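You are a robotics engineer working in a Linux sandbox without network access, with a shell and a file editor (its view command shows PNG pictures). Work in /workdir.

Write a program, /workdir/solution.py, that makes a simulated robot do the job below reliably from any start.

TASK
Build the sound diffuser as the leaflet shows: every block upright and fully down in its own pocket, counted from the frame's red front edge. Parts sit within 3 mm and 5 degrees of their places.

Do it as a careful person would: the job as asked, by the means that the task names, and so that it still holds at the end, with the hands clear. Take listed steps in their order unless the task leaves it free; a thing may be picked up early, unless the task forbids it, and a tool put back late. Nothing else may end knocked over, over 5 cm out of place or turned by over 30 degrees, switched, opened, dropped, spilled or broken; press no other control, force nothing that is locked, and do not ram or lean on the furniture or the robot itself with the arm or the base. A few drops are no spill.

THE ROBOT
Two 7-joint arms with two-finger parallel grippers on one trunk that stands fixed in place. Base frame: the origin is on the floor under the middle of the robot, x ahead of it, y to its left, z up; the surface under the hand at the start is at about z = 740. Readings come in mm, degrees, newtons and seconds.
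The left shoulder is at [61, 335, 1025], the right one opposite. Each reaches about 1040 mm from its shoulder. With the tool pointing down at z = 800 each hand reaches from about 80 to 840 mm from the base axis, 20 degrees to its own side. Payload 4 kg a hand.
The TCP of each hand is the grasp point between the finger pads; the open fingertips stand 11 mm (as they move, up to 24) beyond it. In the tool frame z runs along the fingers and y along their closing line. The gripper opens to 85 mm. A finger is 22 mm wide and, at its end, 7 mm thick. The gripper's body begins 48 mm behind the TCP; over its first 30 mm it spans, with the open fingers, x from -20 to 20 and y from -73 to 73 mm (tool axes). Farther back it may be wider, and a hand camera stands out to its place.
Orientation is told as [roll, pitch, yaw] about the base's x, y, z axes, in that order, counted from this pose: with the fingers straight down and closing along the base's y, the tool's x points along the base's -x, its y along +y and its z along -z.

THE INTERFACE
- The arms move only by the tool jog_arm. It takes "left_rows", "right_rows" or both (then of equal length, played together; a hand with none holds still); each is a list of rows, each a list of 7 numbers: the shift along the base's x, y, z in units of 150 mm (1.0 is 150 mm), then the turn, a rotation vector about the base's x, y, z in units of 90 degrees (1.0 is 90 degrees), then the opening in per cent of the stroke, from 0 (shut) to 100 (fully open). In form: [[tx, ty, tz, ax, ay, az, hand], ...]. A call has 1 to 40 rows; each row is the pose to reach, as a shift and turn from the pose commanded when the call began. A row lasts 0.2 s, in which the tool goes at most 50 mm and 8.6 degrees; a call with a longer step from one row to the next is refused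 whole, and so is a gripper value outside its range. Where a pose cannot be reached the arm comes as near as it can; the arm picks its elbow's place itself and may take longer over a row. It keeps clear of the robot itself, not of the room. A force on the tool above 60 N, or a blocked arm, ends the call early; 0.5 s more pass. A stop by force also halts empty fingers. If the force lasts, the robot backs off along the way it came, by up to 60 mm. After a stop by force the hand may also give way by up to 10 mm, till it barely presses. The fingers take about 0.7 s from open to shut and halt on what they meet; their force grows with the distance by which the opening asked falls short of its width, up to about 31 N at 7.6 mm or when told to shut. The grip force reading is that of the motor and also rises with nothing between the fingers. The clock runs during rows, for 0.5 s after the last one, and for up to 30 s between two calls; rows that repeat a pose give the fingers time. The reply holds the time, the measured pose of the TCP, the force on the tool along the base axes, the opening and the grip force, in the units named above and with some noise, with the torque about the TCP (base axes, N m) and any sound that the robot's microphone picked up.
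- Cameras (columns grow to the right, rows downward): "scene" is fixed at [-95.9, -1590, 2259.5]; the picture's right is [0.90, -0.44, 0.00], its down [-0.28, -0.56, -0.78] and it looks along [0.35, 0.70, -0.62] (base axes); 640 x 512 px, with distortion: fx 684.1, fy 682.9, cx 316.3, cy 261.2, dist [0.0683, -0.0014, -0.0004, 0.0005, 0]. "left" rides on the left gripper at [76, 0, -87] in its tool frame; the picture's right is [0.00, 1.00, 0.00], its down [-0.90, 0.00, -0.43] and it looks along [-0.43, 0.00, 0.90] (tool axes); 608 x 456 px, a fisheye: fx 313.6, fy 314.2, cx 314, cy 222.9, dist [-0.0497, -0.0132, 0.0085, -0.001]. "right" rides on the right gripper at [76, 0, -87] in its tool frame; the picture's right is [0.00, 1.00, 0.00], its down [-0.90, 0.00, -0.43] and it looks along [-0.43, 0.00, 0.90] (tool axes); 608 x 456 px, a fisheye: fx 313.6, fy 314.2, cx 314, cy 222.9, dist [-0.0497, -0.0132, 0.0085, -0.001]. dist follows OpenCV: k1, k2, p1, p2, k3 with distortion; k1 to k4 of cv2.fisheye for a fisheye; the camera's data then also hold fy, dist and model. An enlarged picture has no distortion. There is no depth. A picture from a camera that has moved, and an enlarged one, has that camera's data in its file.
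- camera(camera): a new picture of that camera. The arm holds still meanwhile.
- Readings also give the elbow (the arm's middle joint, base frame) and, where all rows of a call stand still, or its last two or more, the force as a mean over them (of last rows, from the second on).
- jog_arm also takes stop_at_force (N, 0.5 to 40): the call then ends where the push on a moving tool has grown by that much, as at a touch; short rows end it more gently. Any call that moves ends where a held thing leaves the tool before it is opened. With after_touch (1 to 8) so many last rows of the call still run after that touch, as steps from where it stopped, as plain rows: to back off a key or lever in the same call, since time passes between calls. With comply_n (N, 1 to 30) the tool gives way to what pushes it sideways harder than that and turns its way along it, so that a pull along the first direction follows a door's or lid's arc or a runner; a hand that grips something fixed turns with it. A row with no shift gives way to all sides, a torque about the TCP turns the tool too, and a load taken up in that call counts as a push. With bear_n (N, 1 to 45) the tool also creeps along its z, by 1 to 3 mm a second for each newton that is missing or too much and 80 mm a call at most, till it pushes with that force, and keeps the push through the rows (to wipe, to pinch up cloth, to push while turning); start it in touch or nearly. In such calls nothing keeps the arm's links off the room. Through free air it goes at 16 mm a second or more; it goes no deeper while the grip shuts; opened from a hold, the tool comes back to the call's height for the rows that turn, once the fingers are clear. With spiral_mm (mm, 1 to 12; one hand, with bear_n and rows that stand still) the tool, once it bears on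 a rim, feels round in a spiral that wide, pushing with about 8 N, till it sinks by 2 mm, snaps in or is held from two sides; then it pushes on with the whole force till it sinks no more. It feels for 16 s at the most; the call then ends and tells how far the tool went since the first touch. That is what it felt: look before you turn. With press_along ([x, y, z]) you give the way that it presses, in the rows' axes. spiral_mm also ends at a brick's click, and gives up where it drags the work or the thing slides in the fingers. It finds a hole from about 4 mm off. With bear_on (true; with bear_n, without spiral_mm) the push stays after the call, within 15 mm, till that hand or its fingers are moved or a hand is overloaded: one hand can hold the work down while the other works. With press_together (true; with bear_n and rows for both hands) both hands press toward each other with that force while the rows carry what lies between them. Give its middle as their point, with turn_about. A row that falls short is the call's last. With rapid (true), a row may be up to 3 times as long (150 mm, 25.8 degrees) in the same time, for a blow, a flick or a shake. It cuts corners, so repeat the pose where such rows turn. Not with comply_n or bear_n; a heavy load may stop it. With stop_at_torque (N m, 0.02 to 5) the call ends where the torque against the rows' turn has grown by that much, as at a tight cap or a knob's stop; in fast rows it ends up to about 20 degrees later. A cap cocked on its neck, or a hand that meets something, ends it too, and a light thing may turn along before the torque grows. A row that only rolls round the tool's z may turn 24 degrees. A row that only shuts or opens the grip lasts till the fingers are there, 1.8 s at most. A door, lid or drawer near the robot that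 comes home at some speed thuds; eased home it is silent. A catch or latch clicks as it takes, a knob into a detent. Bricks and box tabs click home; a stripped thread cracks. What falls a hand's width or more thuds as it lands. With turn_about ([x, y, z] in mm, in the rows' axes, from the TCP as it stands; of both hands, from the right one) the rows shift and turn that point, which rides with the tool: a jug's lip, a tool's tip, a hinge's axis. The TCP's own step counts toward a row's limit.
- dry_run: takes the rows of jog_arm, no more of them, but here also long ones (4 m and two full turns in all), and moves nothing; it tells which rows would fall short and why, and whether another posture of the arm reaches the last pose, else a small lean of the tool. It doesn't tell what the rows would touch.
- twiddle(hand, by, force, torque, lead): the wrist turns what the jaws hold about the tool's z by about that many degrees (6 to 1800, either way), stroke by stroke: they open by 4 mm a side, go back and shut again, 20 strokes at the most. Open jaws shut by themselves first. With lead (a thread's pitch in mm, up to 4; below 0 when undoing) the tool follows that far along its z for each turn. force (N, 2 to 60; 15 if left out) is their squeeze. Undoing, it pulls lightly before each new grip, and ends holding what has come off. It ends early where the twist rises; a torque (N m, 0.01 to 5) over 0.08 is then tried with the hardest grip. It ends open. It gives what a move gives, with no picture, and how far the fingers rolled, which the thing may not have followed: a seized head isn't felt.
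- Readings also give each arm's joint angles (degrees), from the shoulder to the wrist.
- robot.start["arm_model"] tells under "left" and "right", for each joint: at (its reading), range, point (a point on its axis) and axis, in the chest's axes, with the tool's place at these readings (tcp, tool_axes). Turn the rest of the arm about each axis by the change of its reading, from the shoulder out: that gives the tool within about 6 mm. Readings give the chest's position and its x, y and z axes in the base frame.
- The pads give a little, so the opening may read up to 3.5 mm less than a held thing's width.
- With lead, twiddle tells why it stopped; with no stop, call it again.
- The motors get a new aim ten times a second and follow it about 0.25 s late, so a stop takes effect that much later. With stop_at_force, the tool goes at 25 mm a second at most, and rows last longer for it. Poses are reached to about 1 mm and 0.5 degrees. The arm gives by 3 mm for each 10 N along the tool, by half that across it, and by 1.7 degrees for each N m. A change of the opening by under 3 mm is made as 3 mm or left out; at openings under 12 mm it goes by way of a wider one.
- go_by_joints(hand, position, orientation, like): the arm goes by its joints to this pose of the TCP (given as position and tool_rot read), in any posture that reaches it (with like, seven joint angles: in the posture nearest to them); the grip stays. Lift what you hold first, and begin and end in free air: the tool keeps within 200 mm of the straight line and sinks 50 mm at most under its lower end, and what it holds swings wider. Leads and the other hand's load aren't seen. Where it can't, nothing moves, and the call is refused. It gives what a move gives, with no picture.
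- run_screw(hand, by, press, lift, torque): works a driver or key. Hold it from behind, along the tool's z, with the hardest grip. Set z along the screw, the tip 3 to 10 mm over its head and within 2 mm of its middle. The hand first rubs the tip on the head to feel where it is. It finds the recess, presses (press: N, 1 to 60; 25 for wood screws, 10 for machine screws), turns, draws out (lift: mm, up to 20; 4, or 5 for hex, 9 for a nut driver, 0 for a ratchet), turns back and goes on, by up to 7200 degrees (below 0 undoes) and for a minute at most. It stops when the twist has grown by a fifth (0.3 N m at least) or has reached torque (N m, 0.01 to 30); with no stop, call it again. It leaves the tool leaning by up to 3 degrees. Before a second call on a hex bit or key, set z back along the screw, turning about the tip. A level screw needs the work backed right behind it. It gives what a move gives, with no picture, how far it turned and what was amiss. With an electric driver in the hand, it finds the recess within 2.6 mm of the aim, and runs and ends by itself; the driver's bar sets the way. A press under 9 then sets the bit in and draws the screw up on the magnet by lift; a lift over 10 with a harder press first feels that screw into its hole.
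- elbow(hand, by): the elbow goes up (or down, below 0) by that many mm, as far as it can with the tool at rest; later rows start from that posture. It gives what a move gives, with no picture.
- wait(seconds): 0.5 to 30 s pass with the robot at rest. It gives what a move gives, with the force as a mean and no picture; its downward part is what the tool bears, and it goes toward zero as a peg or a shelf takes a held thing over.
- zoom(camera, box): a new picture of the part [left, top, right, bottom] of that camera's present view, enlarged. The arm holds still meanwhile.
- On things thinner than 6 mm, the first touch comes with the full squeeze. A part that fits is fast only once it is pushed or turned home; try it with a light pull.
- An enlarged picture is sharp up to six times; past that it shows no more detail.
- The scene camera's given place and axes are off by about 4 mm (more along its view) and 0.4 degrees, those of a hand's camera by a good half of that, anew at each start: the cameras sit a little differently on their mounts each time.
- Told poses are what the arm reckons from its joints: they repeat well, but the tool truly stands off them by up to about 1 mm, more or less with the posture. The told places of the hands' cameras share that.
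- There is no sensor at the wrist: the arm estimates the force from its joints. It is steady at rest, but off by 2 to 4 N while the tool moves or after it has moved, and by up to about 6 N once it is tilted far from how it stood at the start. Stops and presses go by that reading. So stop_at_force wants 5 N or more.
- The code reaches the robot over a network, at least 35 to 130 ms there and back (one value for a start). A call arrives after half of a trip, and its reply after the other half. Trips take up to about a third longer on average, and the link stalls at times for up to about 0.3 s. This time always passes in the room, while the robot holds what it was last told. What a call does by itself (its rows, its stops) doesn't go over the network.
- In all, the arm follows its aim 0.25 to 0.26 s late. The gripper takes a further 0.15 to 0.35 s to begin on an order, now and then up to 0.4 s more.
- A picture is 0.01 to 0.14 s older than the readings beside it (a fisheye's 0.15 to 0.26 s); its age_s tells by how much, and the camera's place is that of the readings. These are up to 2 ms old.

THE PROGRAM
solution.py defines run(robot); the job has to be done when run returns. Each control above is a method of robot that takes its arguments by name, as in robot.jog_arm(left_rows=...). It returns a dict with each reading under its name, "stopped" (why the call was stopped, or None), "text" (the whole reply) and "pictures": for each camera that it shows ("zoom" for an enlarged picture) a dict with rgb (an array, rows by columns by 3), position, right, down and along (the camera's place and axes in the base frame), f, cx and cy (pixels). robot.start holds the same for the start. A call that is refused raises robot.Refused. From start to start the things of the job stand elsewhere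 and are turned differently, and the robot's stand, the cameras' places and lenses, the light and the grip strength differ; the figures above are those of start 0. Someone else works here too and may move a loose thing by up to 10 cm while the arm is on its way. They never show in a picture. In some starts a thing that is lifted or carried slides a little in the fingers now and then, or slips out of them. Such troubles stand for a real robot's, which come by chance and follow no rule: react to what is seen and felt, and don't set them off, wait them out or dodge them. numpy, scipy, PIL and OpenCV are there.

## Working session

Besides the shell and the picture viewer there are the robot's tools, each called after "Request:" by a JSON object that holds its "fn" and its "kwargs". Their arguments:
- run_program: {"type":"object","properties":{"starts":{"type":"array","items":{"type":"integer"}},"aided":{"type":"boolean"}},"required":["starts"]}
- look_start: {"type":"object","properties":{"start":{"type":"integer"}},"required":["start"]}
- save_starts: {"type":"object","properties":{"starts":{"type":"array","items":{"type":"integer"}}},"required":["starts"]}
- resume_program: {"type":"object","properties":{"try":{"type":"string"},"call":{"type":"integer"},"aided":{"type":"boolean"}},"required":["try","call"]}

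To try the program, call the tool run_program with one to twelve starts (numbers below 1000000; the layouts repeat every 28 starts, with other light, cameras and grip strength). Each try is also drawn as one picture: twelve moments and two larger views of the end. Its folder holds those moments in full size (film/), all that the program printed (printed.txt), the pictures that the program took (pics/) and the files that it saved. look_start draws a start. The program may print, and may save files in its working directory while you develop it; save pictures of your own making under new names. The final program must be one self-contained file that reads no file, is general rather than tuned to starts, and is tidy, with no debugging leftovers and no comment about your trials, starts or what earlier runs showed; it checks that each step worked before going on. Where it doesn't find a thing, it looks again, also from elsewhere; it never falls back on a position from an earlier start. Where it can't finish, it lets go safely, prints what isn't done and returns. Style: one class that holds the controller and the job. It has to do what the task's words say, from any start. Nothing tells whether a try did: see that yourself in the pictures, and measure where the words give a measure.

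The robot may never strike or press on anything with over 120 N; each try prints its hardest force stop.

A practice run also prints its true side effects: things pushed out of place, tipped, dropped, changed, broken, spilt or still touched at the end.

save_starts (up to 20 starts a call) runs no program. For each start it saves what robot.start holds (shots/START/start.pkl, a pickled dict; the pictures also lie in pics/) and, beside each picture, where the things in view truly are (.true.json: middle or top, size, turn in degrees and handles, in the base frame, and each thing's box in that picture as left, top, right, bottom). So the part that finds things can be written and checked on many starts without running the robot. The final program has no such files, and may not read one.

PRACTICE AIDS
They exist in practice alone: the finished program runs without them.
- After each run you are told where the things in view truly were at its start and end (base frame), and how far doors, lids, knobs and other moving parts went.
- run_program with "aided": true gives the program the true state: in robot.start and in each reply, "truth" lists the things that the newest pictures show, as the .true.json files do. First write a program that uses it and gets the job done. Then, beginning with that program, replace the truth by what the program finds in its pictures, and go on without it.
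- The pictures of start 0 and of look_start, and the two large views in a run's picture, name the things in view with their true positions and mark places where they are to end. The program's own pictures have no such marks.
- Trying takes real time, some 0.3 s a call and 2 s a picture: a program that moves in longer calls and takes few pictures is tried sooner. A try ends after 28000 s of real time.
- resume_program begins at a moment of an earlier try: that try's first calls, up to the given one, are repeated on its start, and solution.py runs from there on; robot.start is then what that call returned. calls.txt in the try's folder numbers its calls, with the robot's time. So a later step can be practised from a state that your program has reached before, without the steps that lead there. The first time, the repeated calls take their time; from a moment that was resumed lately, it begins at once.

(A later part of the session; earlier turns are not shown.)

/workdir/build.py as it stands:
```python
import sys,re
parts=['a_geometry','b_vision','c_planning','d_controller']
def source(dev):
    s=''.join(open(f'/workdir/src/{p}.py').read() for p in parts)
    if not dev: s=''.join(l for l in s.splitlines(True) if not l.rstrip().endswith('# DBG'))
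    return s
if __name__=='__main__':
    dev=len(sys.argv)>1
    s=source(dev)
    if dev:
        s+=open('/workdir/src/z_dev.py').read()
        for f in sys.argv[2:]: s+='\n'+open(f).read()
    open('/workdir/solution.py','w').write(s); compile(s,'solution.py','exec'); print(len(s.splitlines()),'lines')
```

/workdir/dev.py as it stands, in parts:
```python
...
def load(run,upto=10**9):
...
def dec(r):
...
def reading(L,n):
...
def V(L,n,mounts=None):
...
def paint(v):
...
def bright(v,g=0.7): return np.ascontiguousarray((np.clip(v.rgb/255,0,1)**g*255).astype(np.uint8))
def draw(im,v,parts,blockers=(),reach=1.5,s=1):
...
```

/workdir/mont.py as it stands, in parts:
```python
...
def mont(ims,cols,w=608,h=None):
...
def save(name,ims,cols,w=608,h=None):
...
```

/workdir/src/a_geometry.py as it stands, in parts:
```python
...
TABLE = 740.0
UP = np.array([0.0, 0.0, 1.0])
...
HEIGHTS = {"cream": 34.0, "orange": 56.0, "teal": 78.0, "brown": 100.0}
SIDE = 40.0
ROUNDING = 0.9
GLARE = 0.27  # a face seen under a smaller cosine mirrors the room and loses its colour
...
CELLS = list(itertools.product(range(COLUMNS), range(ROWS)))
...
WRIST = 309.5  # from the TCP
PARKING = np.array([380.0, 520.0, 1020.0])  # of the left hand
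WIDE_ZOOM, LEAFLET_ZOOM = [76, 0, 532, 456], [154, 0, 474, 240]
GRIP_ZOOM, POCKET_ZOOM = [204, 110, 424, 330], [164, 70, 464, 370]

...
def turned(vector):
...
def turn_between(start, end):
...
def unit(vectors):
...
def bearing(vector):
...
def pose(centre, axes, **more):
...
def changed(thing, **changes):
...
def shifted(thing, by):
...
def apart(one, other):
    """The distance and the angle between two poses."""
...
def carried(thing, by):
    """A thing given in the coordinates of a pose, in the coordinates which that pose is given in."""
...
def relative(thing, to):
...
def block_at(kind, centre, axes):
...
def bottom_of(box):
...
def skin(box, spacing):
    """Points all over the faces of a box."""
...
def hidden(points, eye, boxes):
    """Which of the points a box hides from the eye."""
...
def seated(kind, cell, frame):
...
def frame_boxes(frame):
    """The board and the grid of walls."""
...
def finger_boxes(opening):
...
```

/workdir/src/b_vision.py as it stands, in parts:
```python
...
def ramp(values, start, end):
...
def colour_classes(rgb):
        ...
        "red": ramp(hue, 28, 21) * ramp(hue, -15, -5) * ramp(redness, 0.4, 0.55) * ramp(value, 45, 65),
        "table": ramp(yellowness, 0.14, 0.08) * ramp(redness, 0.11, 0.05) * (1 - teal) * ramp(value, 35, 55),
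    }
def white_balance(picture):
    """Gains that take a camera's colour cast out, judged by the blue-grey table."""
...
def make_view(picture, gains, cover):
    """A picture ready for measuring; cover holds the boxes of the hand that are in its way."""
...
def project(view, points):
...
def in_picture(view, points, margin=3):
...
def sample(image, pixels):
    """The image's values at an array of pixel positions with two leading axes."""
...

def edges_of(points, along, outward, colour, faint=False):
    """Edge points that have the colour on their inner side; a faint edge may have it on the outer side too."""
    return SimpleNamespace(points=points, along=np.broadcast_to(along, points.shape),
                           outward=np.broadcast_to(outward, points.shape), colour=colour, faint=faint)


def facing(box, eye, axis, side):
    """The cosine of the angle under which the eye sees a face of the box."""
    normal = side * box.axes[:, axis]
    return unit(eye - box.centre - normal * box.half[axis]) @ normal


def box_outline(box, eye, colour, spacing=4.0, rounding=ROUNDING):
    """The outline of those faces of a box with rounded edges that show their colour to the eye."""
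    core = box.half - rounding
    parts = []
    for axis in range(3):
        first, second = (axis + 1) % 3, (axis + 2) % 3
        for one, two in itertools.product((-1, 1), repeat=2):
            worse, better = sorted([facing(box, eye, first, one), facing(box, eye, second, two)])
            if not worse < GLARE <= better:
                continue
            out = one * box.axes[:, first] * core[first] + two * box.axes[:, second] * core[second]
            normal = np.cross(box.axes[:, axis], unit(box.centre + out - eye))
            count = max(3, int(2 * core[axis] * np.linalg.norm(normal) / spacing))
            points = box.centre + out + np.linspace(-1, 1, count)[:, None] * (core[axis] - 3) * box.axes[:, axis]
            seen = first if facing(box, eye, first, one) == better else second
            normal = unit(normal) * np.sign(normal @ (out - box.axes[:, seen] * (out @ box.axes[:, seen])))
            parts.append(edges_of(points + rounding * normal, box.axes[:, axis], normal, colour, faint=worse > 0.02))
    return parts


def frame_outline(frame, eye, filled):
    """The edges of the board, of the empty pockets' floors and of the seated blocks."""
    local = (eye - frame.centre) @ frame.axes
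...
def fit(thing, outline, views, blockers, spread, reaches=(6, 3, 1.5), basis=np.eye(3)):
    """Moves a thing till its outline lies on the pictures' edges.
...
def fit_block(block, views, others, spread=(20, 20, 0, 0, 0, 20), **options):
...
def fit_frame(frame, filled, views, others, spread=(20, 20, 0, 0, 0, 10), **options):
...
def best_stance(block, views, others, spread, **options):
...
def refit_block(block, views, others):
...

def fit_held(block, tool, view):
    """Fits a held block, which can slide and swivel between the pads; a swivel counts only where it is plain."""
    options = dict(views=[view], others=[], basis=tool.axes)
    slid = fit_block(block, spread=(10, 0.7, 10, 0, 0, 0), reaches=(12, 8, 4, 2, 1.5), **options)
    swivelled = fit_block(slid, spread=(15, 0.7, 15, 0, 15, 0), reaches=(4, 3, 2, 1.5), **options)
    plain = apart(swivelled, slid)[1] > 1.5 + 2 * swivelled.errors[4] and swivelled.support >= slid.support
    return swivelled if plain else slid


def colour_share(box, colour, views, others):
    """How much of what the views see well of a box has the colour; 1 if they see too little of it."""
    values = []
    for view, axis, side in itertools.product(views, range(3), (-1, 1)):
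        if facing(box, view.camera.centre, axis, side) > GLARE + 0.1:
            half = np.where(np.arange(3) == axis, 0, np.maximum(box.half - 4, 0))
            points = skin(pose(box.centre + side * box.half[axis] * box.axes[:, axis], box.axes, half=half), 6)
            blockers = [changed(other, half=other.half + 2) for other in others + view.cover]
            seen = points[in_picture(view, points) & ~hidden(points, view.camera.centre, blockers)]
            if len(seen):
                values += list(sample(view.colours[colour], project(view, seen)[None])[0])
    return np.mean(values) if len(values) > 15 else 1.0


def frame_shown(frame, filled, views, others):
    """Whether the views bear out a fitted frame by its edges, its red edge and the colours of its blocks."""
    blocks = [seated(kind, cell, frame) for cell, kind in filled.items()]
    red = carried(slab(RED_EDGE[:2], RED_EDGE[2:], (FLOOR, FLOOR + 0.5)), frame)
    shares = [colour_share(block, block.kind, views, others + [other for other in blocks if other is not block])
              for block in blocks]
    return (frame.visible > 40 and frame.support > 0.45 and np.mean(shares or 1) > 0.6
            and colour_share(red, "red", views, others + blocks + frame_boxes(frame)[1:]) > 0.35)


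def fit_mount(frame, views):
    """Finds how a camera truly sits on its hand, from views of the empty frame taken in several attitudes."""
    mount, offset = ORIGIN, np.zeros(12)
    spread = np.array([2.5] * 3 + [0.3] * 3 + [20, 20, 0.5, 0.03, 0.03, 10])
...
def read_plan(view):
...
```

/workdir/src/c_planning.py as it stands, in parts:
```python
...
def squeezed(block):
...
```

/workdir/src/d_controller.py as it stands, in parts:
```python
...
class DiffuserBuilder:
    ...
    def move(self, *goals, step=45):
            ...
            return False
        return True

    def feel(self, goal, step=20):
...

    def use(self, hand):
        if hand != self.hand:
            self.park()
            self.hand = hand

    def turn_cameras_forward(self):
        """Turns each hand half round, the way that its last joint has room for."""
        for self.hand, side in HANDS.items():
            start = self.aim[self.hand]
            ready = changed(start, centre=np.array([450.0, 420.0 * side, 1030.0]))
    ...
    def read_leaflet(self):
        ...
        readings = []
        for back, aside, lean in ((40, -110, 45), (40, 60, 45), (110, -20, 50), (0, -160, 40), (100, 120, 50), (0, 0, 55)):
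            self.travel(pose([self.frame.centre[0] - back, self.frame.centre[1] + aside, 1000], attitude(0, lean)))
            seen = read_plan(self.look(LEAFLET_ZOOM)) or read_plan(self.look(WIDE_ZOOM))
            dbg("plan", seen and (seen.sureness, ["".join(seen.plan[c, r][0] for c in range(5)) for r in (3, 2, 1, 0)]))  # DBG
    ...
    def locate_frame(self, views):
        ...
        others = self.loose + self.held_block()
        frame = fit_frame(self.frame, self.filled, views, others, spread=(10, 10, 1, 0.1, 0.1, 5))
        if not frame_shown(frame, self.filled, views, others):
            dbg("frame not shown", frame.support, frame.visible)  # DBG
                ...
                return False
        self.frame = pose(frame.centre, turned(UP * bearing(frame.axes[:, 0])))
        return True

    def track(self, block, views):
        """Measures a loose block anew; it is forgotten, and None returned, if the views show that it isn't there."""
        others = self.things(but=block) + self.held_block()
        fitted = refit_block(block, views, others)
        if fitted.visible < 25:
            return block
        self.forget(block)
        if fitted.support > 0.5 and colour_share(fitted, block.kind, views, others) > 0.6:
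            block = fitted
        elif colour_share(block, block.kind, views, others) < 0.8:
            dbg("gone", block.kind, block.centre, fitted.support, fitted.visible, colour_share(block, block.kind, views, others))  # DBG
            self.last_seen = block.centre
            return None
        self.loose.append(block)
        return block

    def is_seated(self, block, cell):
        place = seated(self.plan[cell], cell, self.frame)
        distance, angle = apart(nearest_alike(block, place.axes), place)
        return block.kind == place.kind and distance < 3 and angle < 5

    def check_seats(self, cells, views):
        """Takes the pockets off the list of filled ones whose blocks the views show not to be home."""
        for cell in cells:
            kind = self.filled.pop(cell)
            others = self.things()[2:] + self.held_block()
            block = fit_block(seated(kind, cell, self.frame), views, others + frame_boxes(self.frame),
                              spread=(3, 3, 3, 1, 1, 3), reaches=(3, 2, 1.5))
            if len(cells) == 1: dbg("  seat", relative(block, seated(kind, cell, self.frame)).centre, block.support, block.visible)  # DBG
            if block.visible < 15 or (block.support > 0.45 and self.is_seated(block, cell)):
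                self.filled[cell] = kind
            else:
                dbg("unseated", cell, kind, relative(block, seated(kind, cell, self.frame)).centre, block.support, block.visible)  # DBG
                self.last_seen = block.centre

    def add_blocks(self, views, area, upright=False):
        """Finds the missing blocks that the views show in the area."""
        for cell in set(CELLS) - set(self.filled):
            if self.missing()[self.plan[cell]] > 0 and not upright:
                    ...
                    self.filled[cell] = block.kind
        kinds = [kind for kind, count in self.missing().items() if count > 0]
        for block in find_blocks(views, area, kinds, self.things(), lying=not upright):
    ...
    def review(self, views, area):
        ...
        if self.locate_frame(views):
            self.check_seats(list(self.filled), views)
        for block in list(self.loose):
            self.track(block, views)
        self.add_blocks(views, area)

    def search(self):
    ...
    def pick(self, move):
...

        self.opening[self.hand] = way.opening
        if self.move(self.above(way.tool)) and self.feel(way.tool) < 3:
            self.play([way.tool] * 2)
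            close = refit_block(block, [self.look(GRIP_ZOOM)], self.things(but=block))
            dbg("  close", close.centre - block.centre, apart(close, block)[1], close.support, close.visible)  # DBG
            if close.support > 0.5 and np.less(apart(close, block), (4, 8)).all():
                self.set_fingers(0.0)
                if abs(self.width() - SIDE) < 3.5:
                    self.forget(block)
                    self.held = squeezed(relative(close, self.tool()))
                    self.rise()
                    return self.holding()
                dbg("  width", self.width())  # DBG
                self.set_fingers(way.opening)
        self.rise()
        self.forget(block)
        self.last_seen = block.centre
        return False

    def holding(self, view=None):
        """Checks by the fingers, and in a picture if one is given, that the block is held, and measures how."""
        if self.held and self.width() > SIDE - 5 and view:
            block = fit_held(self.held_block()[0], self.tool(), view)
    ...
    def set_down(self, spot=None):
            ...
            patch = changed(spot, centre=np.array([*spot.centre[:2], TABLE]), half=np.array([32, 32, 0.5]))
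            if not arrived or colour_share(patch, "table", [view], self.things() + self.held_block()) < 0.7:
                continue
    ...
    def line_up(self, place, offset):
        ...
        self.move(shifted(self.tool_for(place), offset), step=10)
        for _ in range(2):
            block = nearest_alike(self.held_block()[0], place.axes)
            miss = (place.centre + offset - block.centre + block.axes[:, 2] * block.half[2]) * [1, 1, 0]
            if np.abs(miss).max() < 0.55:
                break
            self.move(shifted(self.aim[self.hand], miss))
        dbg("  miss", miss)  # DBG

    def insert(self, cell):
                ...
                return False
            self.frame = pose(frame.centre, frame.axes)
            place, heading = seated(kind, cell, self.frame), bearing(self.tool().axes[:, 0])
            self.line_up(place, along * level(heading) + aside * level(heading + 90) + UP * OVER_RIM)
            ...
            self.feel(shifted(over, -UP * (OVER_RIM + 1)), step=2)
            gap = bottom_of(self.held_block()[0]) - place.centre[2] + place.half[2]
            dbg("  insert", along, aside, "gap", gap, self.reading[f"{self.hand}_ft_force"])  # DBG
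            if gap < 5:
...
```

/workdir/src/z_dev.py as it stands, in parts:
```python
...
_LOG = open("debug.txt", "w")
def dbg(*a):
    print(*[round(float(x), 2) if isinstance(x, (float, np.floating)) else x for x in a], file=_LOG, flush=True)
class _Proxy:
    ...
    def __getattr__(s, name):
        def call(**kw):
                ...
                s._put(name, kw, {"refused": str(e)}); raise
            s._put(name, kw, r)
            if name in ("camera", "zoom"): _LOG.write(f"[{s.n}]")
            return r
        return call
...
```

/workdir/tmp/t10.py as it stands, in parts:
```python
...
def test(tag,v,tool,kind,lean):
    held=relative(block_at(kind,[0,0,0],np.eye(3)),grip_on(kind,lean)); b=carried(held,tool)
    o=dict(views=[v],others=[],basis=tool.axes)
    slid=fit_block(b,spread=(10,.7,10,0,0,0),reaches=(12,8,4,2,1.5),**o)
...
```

```bash
cd /workdir && sed -i 's/o=dict(views=\[v\]/v.cover=[]; o=dict(views=[v]/' tmp/t10.py && python3 tmp/t10.py && cat > tmp/t11.py <<'E'
exec(open('/workdir/dev.py').read())
L=load('008',3420)
M,frame,loose,plan,leaf=pickle.load(open('tmp/s8.pkl','rb'))
ims=[]
for n,k,l in((63,'cream',18),(84,'cream',8),(455,'orange',18),(3409,'teal',18)):
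    v=V(L,n,M); v.cover=[]; b=carried(relative(block_at(k,[0,0,0],np.eye(3)),grip_on(k,l)),v.tool)
    b=fit_block(b,[v],[],spread=(2,.7,2,0,0,0),reaches=(3,2,1.5),basis=v.tool.axes)
    im=draw(bright(v),v,box_outline(b,v.camera.centre,k)); ims+=[im[250:560,150:460],paint(v)[250:560,150:460]]
mont.save('tmp/a.png',ims,4,450)
E
python3 tmp/t11.py
```

```text
59 cream 18 [-1.97 -0.06 -2.97] 0.77 34 sw 0.85 2.3 0.83
63 cream 18 [ 5.35 -0.17 19.18] 0.32 34 sw 3.13 3.06 0.38
80 cream 8 [ 0.   -0.02 -0.47] 0.9 40 sw 3.23 2.74 0.97
84 cream 8 [-0.05 -0.12  0.1 ] 0.64 40 sw 0.85 6.85 0.64
451 orange 18 [-1.42 -0.61 -0.65] 0.78 34 sw 0.15 1.93 0.77
455 orange 18 [-0.6  -0.72 -0.51] 0.78 34 sw 0.06 2.54 0.84
3405 teal 18 [1.04 0.03 0.37] 1.0 34 sw -0.36 1.96 0.97
3409 teal 18 [ 1.39 -0.35  0.3 ] 0.98 34 sw 0.37 1.75 0.97
grip cream 25 [-0.53 -0.24 -2.84] 0.78 36 sw 0.16 7.73 0.61
hover cream 25 [ 0.34  0.33 -3.48] 0.54 36 sw 4.96 2.77 0.49
lowz cream 25 [-0.26  0.29 -3.37] 0.63 36 sw 0.01 6.49 0.46
grip cream 35 [ 0.4  -0.23 -2.89] 0.64 36 sw 1.47 6.14 0.72
hover cream 35 [ 0.66  0.16 -1.62] 0.61 36 sw -1.7 7.27 0.61
lowz cream 35 [ 0.02 -0.38 -1.92] 0.64 36 sw -0.27 5.91 0.62
grip orange 15 [-0.71  0.2  -3.05] 0.98 34 sw 0.72 1.49 0.98
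hover orange 15 [-0.96 -0.05 -4.53] 0.65 34 sw 1.49 2.02 0.68
lowz orange 15 [-1.6  -0.16 -4.96] 0.86 34 sw 1.01 1.7 0.83
grip orange 45 [ 2.11  0.08 -2.93] 1.0 36 sw 2.72 3.95 1.0
hover orange 45 [ 1.97  0.16 -2.73] 0.93 36 sw -1.22 3.33 0.93
lowz orange 45 [ 1.92 -0.07 -2.74] 1.0 36 sw 2.44 5.0 1.0
grip orange 25 [-0.2  -0.34 -3.34] 1.0 36 sw -1.24 2.43 0.97
hover orange 25 [-0.24  0.09 -1.87] 0.92 36 sw -4.52 3.37 0.89
lowz orange 25 [-0.34 -0.09 -3.72] 1.0 36 sw -1.32 2.5 1.0
grip orange 25 [ 0.43 -0.13 -3.68] 0.95 36 sw -1.24 2.4 0.92
hover orange 25 [ 0.76 -0.01 -1.74] 0.89 36 sw -5.96 3.53 0.92
lowz orange 25 [ 0.46 -0.06 -3.95] 0.97 36 sw -1.14 3.26 0.97
grip teal 25 [ 1.2  -0.18 -3.09] 0.91 36 sw -0.43 2.79 0.94
hover teal 25 [ 1.51  0.06 -3.96] 0.83 36 sw -0.48 3.0 0.83
lowz teal 25 [ 1.33  0.06 -3.18] 0.92 36 sw -0.41 3.11 0.98
grip teal 25 [ 0.18 -0.02 -4.32] 0.83 36 sw -1.01 3.27 0.97
hover teal 25 [ 0.77 -0.04 -2.15] 0.96 36 sw -5.25 3.45 0.93
lowz teal 25 [ 0.65 -0.29 -3.66] 0.94 36 sw -2.33 2.8 0.94
```

View /workdir/tmp/a.png

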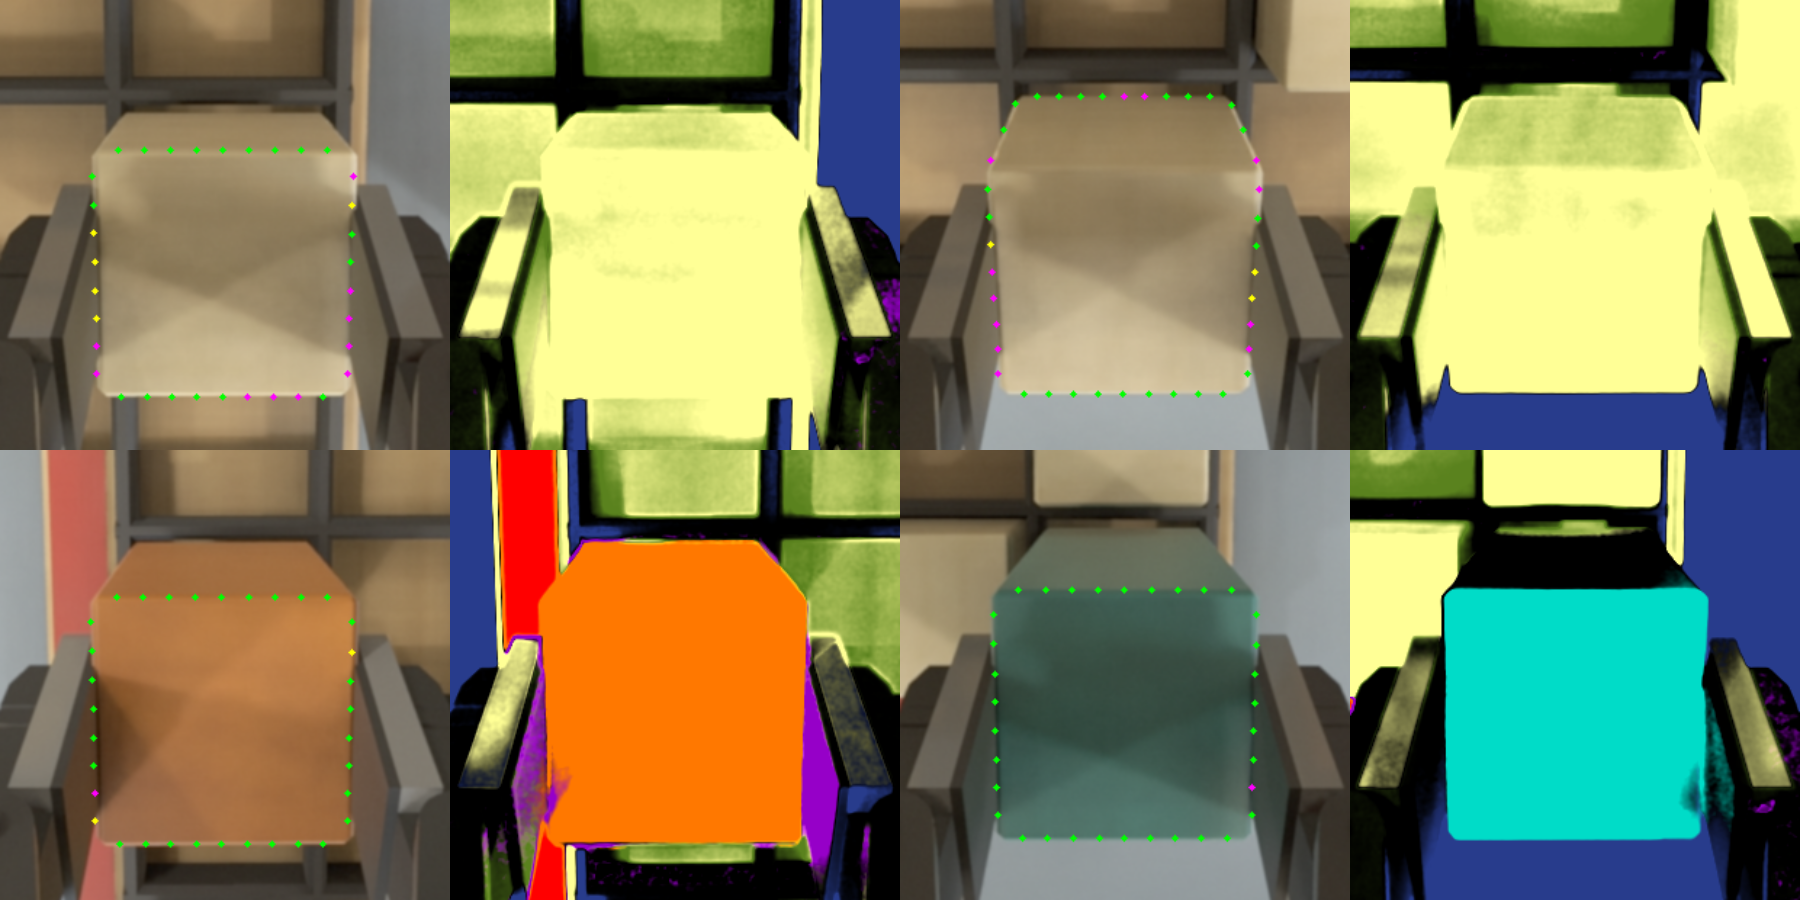

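```bash
cd /workdir && python3 - <<'E'
p='/workdir/src/b_vision.py'; s=open(p).read()
a=s.index('def edges_of('); b=s.index('def frame_outline(')
s=s[:a]+'''def edges_of(points, along, outward, colour, faint=False):
    """Edge points that have the colour on their inner side; a faint edge may have it on the outer side too."""
    return SimpleNamespace(points=points, along=np.broadcast_to(along, points.shape),
                           outward=np.broadcast_to(outward, points.shape), colour=colour, faint=faint)


def facing(box, eye, axis, side):
    """The cosine of the angle under which the eye sees a face of the box."""
    normal = side * box.axes[:, axis]
    return unit(eye - box.centre - normal * box.half[axis]) @ normal


def box_outline(box, eye, colour, spacing=4.0, rounding=ROUNDING, every=False):
    """The outline of the faces of a box that show their colour to the eye, or else every edge that it sees."""
    core = box.half - rounding
    cosines = {(axis, side): facing(box, eye, axis, side) for axis in range(3) for side in (-1, 1)}
    parts = []
    for (front, front_side), (back, back_side) in itertools.permutations(cosines, 2):
        better, worse = cosines[front, front_side], cosines[back, back_side]
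        if front == back or worse >= better or not (better > 0.06 if every else worse < GLARE <= better):
            continue
        axis, up, out = 3 - front - back, front_side * box.axes[:, front], back_side * box.axes[:, back]
        middle = box.centre + up * core[front] + out * core[back]
        normal = np.cross(box.axes[:, axis], unit(middle - eye))
        count = max(3, int(2 * core[axis] * np.linalg.norm(normal) / spacing))
        normal = unit(normal) * np.sign(normal @ out)
        middle = middle + rounding * (unit(up + out) if worse > 0.02 else normal)
        points = middle + np.linspace(-1, 1, count)[:, None] * (core[axis] - 3) * box.axes[:, axis]
        parts.append(edges_of(points, box.axes[:, axis], normal, colour if better >= GLARE else "any",
                              faint=every or worse > 0.02))
    return parts


'''+s[b:]
s=s.replace('''        "table": ramp(yellowness''','''        "any": np.ones_like(value),
        "table": ramp(yellowness''')
a=s.index('def fit_held('); b=s.index('def frame_shown(')
s=s[:a]+'''def fit_held(block, tool, view):
    """Fits a held block. It is sought farther, slid or swivelled between the pads, only if it isn't where it was."""
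    def fitted(guess, swivel, reaches):
        return fit(guess, lambda box, eye: box_outline(box, eye, block.kind, 3.0, every=True),
                   [changed(view, cover=[])], lambda _: [], (2, 0.7, 3, 0.1, swivel, 0.1), reaches, tool.axes)

    stayed = fitted(block, 0.1, (2, 2, 1.5))
    if stayed.support > 0.72:
        return stayed
    top = pose(block.centre + block.axes[:, 2] * block.half[2], block.axes)
    guesses = [carried(relative(block, top), carried(pose([ahead, 0, -down], turned([0, swivel, 0])), top))
               for ahead in range(-9, 10, 3) for down in range(-4, 17, 4) for swivel in range(-20, 21, 4)]
    guesses = sorted((fitted(guess, 2, (2,)) for guess in guesses), key=lambda guess: -guess.support)
    moved = max((fitted(guess, 2, (2, 2, 1.5)) for guess in guesses[:12]), key=lambda guess: guess.support)
    return moved if moved.support > stayed.support + 0.15 else stayed


def colour_share(box, colour, views, others):
    """How much of what the views see well of a box has the colour; not a number if they see too little of it."""
    values = []
    for view, axis, side in itertools.product(views, range(3), (-1, 1)):
        if facing(box, view.camera.centre, axis, side) > GLARE + 0.1:
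            half = np.where(np.arange(3) == axis, 0, np.maximum(box.half - 4, 0))
            points = skin(pose(box.centre + side * box.half[axis] * box.axes[:, axis], box.axes, half=half), 6)
            blockers = [changed(other, half=other.half + 2) for other in others + view.cover]
            seen = points[in_picture(view, points) & ~hidden(points, view.camera.centre, blockers)]
            if len(seen):
                values += list(sample(view.colours[colour], project(view, seen)[None])[0])
    return np.mean(values) if len(values) > 20 else np.nan


def shown_absent(block, views, others):
    return colour_share(block, "table", views, others) > 0.25 or colour_share(block, block.kind, views, others) < 0.15


'''+s[b:]
s=s.replace('''    shares = [colour_share(block, block.kind, views, others + [other for other in blocks if other is not block])
              for block in blocks]
    return (frame.visible > 40 and frame.support > 0.45 and np.mean(shares or 1) > 0.6
            and colour_share(red, "red", views, others + blocks + frame_boxes(frame)[1:]) > 0.35)''','''    absent = [shown_absent(block, views, others + [other for other in blocks if other is not block]) for block in blocks]
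    return (frame.visible > 40 and frame.support > 0.45 and sum(absent) <= 1 + len(blocks) // 6
            and not colour_share(red, "red", views, others + blocks + frame_boxes(frame)[1:]) < 0.25)''')
open(p,'w').write(s)
E
cat > tmp/t10.py <<'E'
exec(open('/workdir/dev.py').read())
L=load('008',3420)
M,frame,loose,plan,leaf=pickle.load(open('tmp/s8.pkl','rb'))
rng=np.random.default_rng(0)
def test(tag,v,tool,kind,lean,dz=0):
    held=relative(block_at(kind,[0,0,dz],np.eye(3)),grip_on(kind,lean)); b=carried(held,tool)
    t0=time.time(); f=fit_held(b,tool,v); out=[tag,kind,lean,(f.centre-b.centre)@b.axes,round(turn_between(b.axes,f.axes)@b.axes[:,1],1),round(f.support,2),f.visible,round(time.time()-t0,1)]
    if v.fisheye is None:
      for k in range(2):
        top=pose(f.centre+f.axes[:,2]*f.half[2],f.axes); d=[rng.uniform(-5,5),0,rng.uniform(0,9)]; s=rng.uniform(-10,10)*k
        g=fit_held(carried(relative(f,top),carried(pose(d,turned([0,s,0])),top)),tool,v)
        foot=lambda b:b.centre-b.axes[:,2]*b.half[2]
        out+=['|',np.round([d[0],d[2],s],1),((foot(g)-foot(f))@f.axes)[::2],round(turn_between(f.axes,g.axes)@b.axes[:,1],1),round(g.support,2)]
    print(*out)
for n,k,l in((59,'cream',18),(63,'cream',18),(80,'cream',8),(84,'cream',8),(451,'orange',18),(455,'orange',18),(3405,'teal',18),(3409,'teal',18)):
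    v=V(L,n,M); test(n,v,v.tool,k,l)
P=pickle.load(open('runs/005_start2/log.pkl','rb')); st=dec(L[0][2])
for i,lean in enumerate((25,35,15,45,25,25,25,25)):
    for l in P[9*i:9*i+9]:
        if l['tag'] in('hover','lowz'):
            tool=pose(*l['pose']['right']); v=make_view(l['pic'],white_balance(st['pictures']['right']),[carried(b,tool) for b in finger_boxes(40)]); v.camera=carried(M['right'],v.told)
            k=max(HEIGHTS,key=lambda k:sample(v.colours[k],project(v,(tool.centre+10*tool.axes[:,2]))[None,None])[0,0])
            test(l['tag'],v,tool,k,lean,-3)
E
python3 tmp/t10.py
```

```text
59 cream 18 [-0.96  0.18 -1.22] -0.0 0.64 64 1.4
63 cream 18 [-0.2  -0.08 -0.27] -0.0 0.86 64 0.0 | [ 1.4  2.4 -0. ] [0.07 0.21] -0.0 0.83 | [-4.8  7.3  8.3] [ 0.05 -0.1 ] -0.2 0.86
80 cream 8 [-0.16 -0.18 -0.58] -0.0 0.9 64 0.0
84 cream 8 [-0.06 -0.23  0.1 ] -0.0 0.7 64 1.3 | [1.1 6.6 0. ] [0.19 0.36] 0.0 0.7 | [ 4.4  7.3 -9.9] [-0.01 -0.3 ] -0.8 0.77
451 orange 18 [-0.38 -0.79 -1.22] -1.3 0.83 66 1.4
455 orange 18 [-0.06 -0.73 -0.19] -0.0 0.73 64 0.0 | [3.6 0.3 0. ] [0.98 0.44] -0.9 0.91 | [-3.2  7.8  0.8] [ 0.87 -0.52] -1.2 0.92
3405 teal 18 [ 1.44 -0.01  0.91] 0.0 0.95 66 0.0
3409 teal 18 [ 1.89 -0.43  1.02] -0.0 0.87 67 0.0 | [-2.   3.8 -0. ] [0.07 0.23] -0.0 0.84 | [-3.8  6.   2.9] [-1.98 -0.7 ] 1.3 0.91
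hover cream 25 [0.64 0.39 0.19] 0.0 0.53 48 1.4
lowz cream 25 [ 0.55 -0.06  1.6 ] -0.0 0.72 66 0.0 | [1.2 3.5 0. ] [-4.28 -4.26] 5.5 0.72 | [4.8 6.2 3. ] [-4.92 -4.17] 6.8 0.72
hover cream 35 [0.64 0.13 1.15] 0.0 0.62 48 1.4
lowz cream 35 [ 0.02 -0.41  0.96] 0.0 0.6 48 1.2 | [ 1.9  3.5 -0. ] [0.05 0.52] -0.0 0.6 | [ 2.2  4.7 -3.8] [10.35 -6.28] -15.7 0.61
hover orange 15 [0.04 0.12 0.01] -0.0 0.75 66 0.0
lowz orange 15 [-0.24 -0.41  0.05] -0.0 0.83 66 0.0 | [-0.1  8.   0. ] [0.27 0.56] -0.0 0.76 | [-1.4  5.1 -3.6] [ 0.14 -0.67] -0.8 0.9
hover orange 45 [1.98 0.19 0.12] 0.0 0.93 48 0.0
lowz orange 45 [ 1.88 -0.08 -0.07] 0.0 1.0 48 0.0 | [ 0.9  3.  -0. ] [0.02 0.59] -0.0 0.98 | [3.9 2.  2.5] [2.05 0.3 ] -2.2 1.0
hover orange 25 [0.02 0.11 0.58] 0.0 0.83 48 0.0
lowz orange 25 [-0.03 -0.11 -0.38] 0.0 0.98 48 0.0 | [-4.2  7.5  0. ] [-3.27 -0.9 ] 3.0 1.0 | [-2.6  7.9 -8.8] [-3.29 -0.96] 3.1 1.0
hover orange 25 [ 1.05 -0.21  1.88] 0.0 0.85 48 0.0
lowz orange 25 [ 0.77 -0.12 -0.45] 0.0 0.88 48 0.0 | [-1.6  1.4 -0. ] [-0.02 -0.13] 0.0 0.88 | [ 3.   2.1 -9. ] [-2.9  -1.04] 2.6 0.96
hover teal 25 [ 1.8  -0.02 -0.43] 0.0 0.88 48 0.0
lowz teal 25 [1.6  0.06 0.28] 0.0 0.77 48 0.0 | [-1.   1.8 -0. ] [0.09 0.45] 0.0 0.75 | [0.8 2.7 3.4] [-4.88 -0.73] 3.4 0.88
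hover teal 25 [ 1.02  0.02 -0.32] 0.0 0.81 48 0.0
lowz teal 25 [ 0.95 -0.38  0.01] 0.0 0.96 48 0.0 | [-3.   8.5 -0. ] [-6.29 -1.63] 4.4 1.0 | [-3.9  5.7  8.5] [-8.64 -1.6 ] 6.2 1.0
```

```bash
cd /workdir && python3 - <<'E'
p='/workdir/src/b_vision.py'; s=open(p).read()
a=s.index('    stayed = fitted(block, 0.1'); b=s.index('def colour_share(')
s=s[:a]+'''    best = fitted(block, 0.1, (2, 2, 1.5))
    top = pose(block.centre + block.axes[:, 2] * block.half[2], block.axes)
    for swivels, spread in (([0], 0.1), (range(-24, 25, 4), 2)):
        if best.support > 0.72:
            break
        guesses = [carried(relative(block, top), carried(pose([ahead, 0, -down], turned([0, swivel, 0])), top))
                   for ahead in range(-9, 10, 3) for down in range(-8, 17, 4) for swivel in swivels]
        guesses = sorted((fitted(guess, spread, (2,)) for guess in guesses), key=lambda guess: -guess.support)
        moved = max((fitted(guess, spread, (2, 2, 1.5)) for guess in guesses[:10]), key=lambda guess: guess.support)
        if moved.support > best.support + 0.15:
            best = moved
    return best


'''+s[b:]
open(p,'w').write(s)

p='/workdir/src/a_geometry.py'; s=open(p).read()
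s=s.replace("WIDE_ZOOM, LEAFLET_ZOOM = [76, 0, 532, 456], [154, 0, 474, 240]","FRAME_ZOOM, LEAFLET_ZOOM = [144, 20, 484, 360], [154, 0, 474, 240]")
s=s.replace("GRIP_ZOOM, POCKET_ZOOM = [204, 110, 424, 330]","GRIP_ZOOM, POCKET_ZOOM = [184, 120, 444, 380]")
open(p,'w').write(s)

p='/workdir/src/d_controller.py'; s=open(p).read()
s=s.replace("read_plan(self.look(LEAFLET_ZOOM)) or read_plan(self.look(WIDE_ZOOM))","read_plan(self.look(LEAFLET_ZOOM))").replace("WIDE_ZOOM","FRAME_ZOOM")
s=s.replace("((40, -110, 45), (40, 60, 45), (110, -20, 50), (0, -160, 40), (100, 120, 50), (0, 0, 55))","((40, -130, 45), (110, -10, 50), (120, -200, 50), (40, 60, 45), (0, -60, 55), (120, 140, 50))")
a=s.index('    def track('); b=s.index('    def add_blocks(')
s=s[:a]+'''    def track(self, block, views):
        """Measures a loose block anew; it is forgotten, and None returned, if the views show that it isn't there."""
        others = self.things(but=block) + self.held_block()
        fitted = refit_block(block, views, others)
        self.forget(block)
        if fitted.visible > 20 and fitted.support > 0.6 and not shown_absent(fitted, views, others):
            block = fitted
        elif shown_absent(block, views, others):
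            dbg("gone", block.kind, block.centre, fitted.support, fitted.visible, colour_share(block, block.kind, views, others), colour_share(block, "table", views, others))  # DBG
            self.last_seen = block.centre
            return None
        self.loose.append(block)
        return block

    def sits_in(self, cell, views):
        """Whether the views show the right block upright and fully down in a pocket; None if they don't show it."""
        place = seated(self.plan[cell], cell, self.frame)
        others = [thing for thing in self.things() + self.held_block() if apart(thing, place)[0] > 1]
        block = best_stance(place, views, others, spread=(3, 3, 4, 0.5, 0.5, 3), reaches=(4, 2, 1.5))
        offset, angle = block.centre - place.centre, apart(block, place)[1]
        if len(views) == 1 or cell in self.filled and (block.support < 0.6 or np.abs(offset).max() > 2): dbg("  seat", cell, offset, angle, block.support, block.visible)  # DBG
        if block.visible < 15:
            return None
        return (block.support > 0.4 and np.hypot(*offset[:2]) < 3 and offset[2] < 5 and angle < 5
                and not shown_absent(block, views, others))

    def check_seats(self, cells, views):
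        """Takes the pockets off the list of filled ones whose blocks the views show not to be home."""
        for cell in cells:
            if self.sits_in(cell, views) not in (True, None):
                dbg("unseated", cell)  # DBG
                self.last_seen = seated(self.filled.pop(cell), cell, self.frame).centre

'''+s[b:]
a=s.index('        for cell in set(CELLS) - set(self.filled):'); b=s.index('        kinds = [kind for kind, count')
s=s[:a]+s[b:]
s=s.replace('''            self.check_seats(list(self.filled), views)
        for block in list(self.loose):''','''            self.check_seats(list(self.filled), views)
            for cell, kind in self.plan.items():
                if cell not in self.filled and self.missing()[kind] > 0 and self.sits_in(cell, views):
                    self.filled[cell] = kind
        for block in list(self.loose):''')
s=s.replace('''        frame = fit_frame(self.frame, self.filled, views, others, spread=(10, 10, 1, 0.1, 0.1, 5))
''','''        frame = shifted(self.frame, UP * (TABLE - self.frame.centre[2]))
        frame = fit_frame(frame, self.filled, views, others, spread=(10, 10, 1, 0, 0, 5))
''').replace("        self.frame = pose(frame.centre, turned(UP * bearing(frame.axes[:, 0])))\n","        self.frame = frame\n")
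s=s.replace("            self.frame = pose(frame.centre, frame.axes)\n","            self.frame = frame\n")
a=s.index('        self.opening[self.hand] = way.opening\n'); b=s.index('    def holding(')
s=s[:a]+'''        self.opening[self.hand] = way.opening
        if self.move(self.above(way.tool)) and self.feel(way.tool) < 3 and self.play([way.tool] * 2):
            close = self.track(block, [self.look(GRIP_ZOOM)])
            if close: dbg("  close", close.centre - block.centre, apart(close, block)[1], close.support, close.visible)  # DBG
            if not close or not np.less(apart(close, block), (4, 8)).all():
                self.rise()
                return False
            block = close
            self.set_fingers(0.0)
            if abs(self.width() - SIDE) < 3.5:
                self.forget(block)
                self.held = squeezed(relative(block, self.tool()))
                self.rise()
                return self.holding()
            dbg("  width", self.width())  # DBG
            self.set_fingers(way.opening)
        self.rise()
        self.forget(block)
        self.last_seen = block.centre
        return False

'''+s[b:]
s=s.replace('''            gap = bottom_of(self.held_block()[0]) - place.centre[2] + place.half[2]
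''','''            self.play([self.aim[self.hand]])
            if not self.holding(self.look(POCKET_ZOOM)):
                return False
            gap = bottom_of(self.held_block()[0]) - bottom_of(place)
''').replace('''                return self.holding()
            self.move(over, step=10)''','''                return True
            self.move(over, step=10)''')
s=s.replace('''        for _ in range(2):
            block = nearest_alike(self.held_block()[0], place.axes)
            miss = (place.centre + offset - block.centre + block.axes[:, 2] * block.half[2]) * [1, 1, 0]
            if np.abs(miss).max() < 0.55:
                break
            self.move(shifted(self.aim[self.hand], miss))
        dbg("  miss", miss)  # DBG
''','''        for share in (1.0, 0.7, 0.0):
            block = nearest_alike(self.held_block()[0], place.axes)
            miss = (place.centre + offset - block.centre + block.axes[:, 2] * block.half[2]) * [1, 1, 0]
            dbg("  miss", miss)  # DBG
            if np.abs(miss).max() < 0.6 or not share:
                break
            self.move(shifted(self.aim[self.hand], share * miss * (np.abs(miss) > 0.5)))
''')
s=s.replace('''            self.park()
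            self.hand = hand
''','''            self.park()
            self.hand = hand
        height = self.reading[f"{hand}_elbow"][2]
        if height < LOW_ELBOW:
            self.reading = self.robot.elbow(hand=hand, by=LOW_ELBOW + 150 - height)
            dbg("elbow", height, self.reading[f"{hand}_elbow"][2], self.tool().centre - self.aim[hand].centre, self.reading["stopped"])  # DBG
''').replace('''    def use(self, hand):
''','''    def use(self, hand):
        """Makes this the hand at work, with the other one out of its way and its elbow well above the table."""
''')
s=s.replace('''            if not arrived or colour_share(patch, "table", [view], self.things() + self.held_block()) < 0.7:''','''            if not arrived or not colour_share(patch, "table", [view], self.things() + self.held_block()) > 0.6:''')
open(p,'w').write(s)
p='/workdir/src/a_geometry.py'; s=open(p).read()
s=s.replace("PARKING =","LOW_ELBOW = 1230.0\nPARKING =")
open(p,'w').write(s)
p='/workdir/src/z_dev.py'; s=open(p).read()
s=s.replace('''            s._put(name, kw, r)
            if name''','''            s._put(name, kw, r)
            if r.get("clock", 0) > LIMIT or _COUNT["search"] > SEARCHES: raise SystemError("dev limit")
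            if name''').replace('''def dbg(*a):
''','''LIMIT, SEARCHES = 1300, 8
_COUNT = {"search": 0}
def dbg(*a):
    if a[0] == "missing": _COUNT["search"] += 1
''')
open(p,'w').write(s)
E
python3 build.py dev; python3 tmp/t6.py | head -9 | cut -c1-200
```

```text
1408 lines
[6][8][10][12][15][17][19][21]frame [542.59  33.78 740.  ] -93.79 0.59
[23][25][28][30]mount left [-1.17  0.09 -1.81] [ 0.06 -0.01 -0.05] 0.72
[33][35][38][40]mount right [-0.13 -2.35  2.11] [ 0.11  0.09 -0.06] 0.72
short right [ 504.14  -96.46 1000.  ] 19.76 0.14 [64.9, 15.0, 20.6, 118.4, 63.9, 28.8, -99.3]
Traceback (most recent call last):
  File "/workdir/tmp/t6.py", line 3, in <module>
    B=DiffuserBuilder(Replay(L)); B.prepare()
                                  ~~~~~~~~~^^
  File "<string>", line 965, in prepare
  File "<string>", line 940, in read_leaflet
  File "<string>", line 857, in travel
  File "<string>", line 862, in change_posture
  File "<string>", line 799, in move
  File "<string>", line 799, in <genexpr>
  File "<string>", line 789, in play
  File "<string>", line 49, in call
Diverged: (42, 'jog_arm')
```

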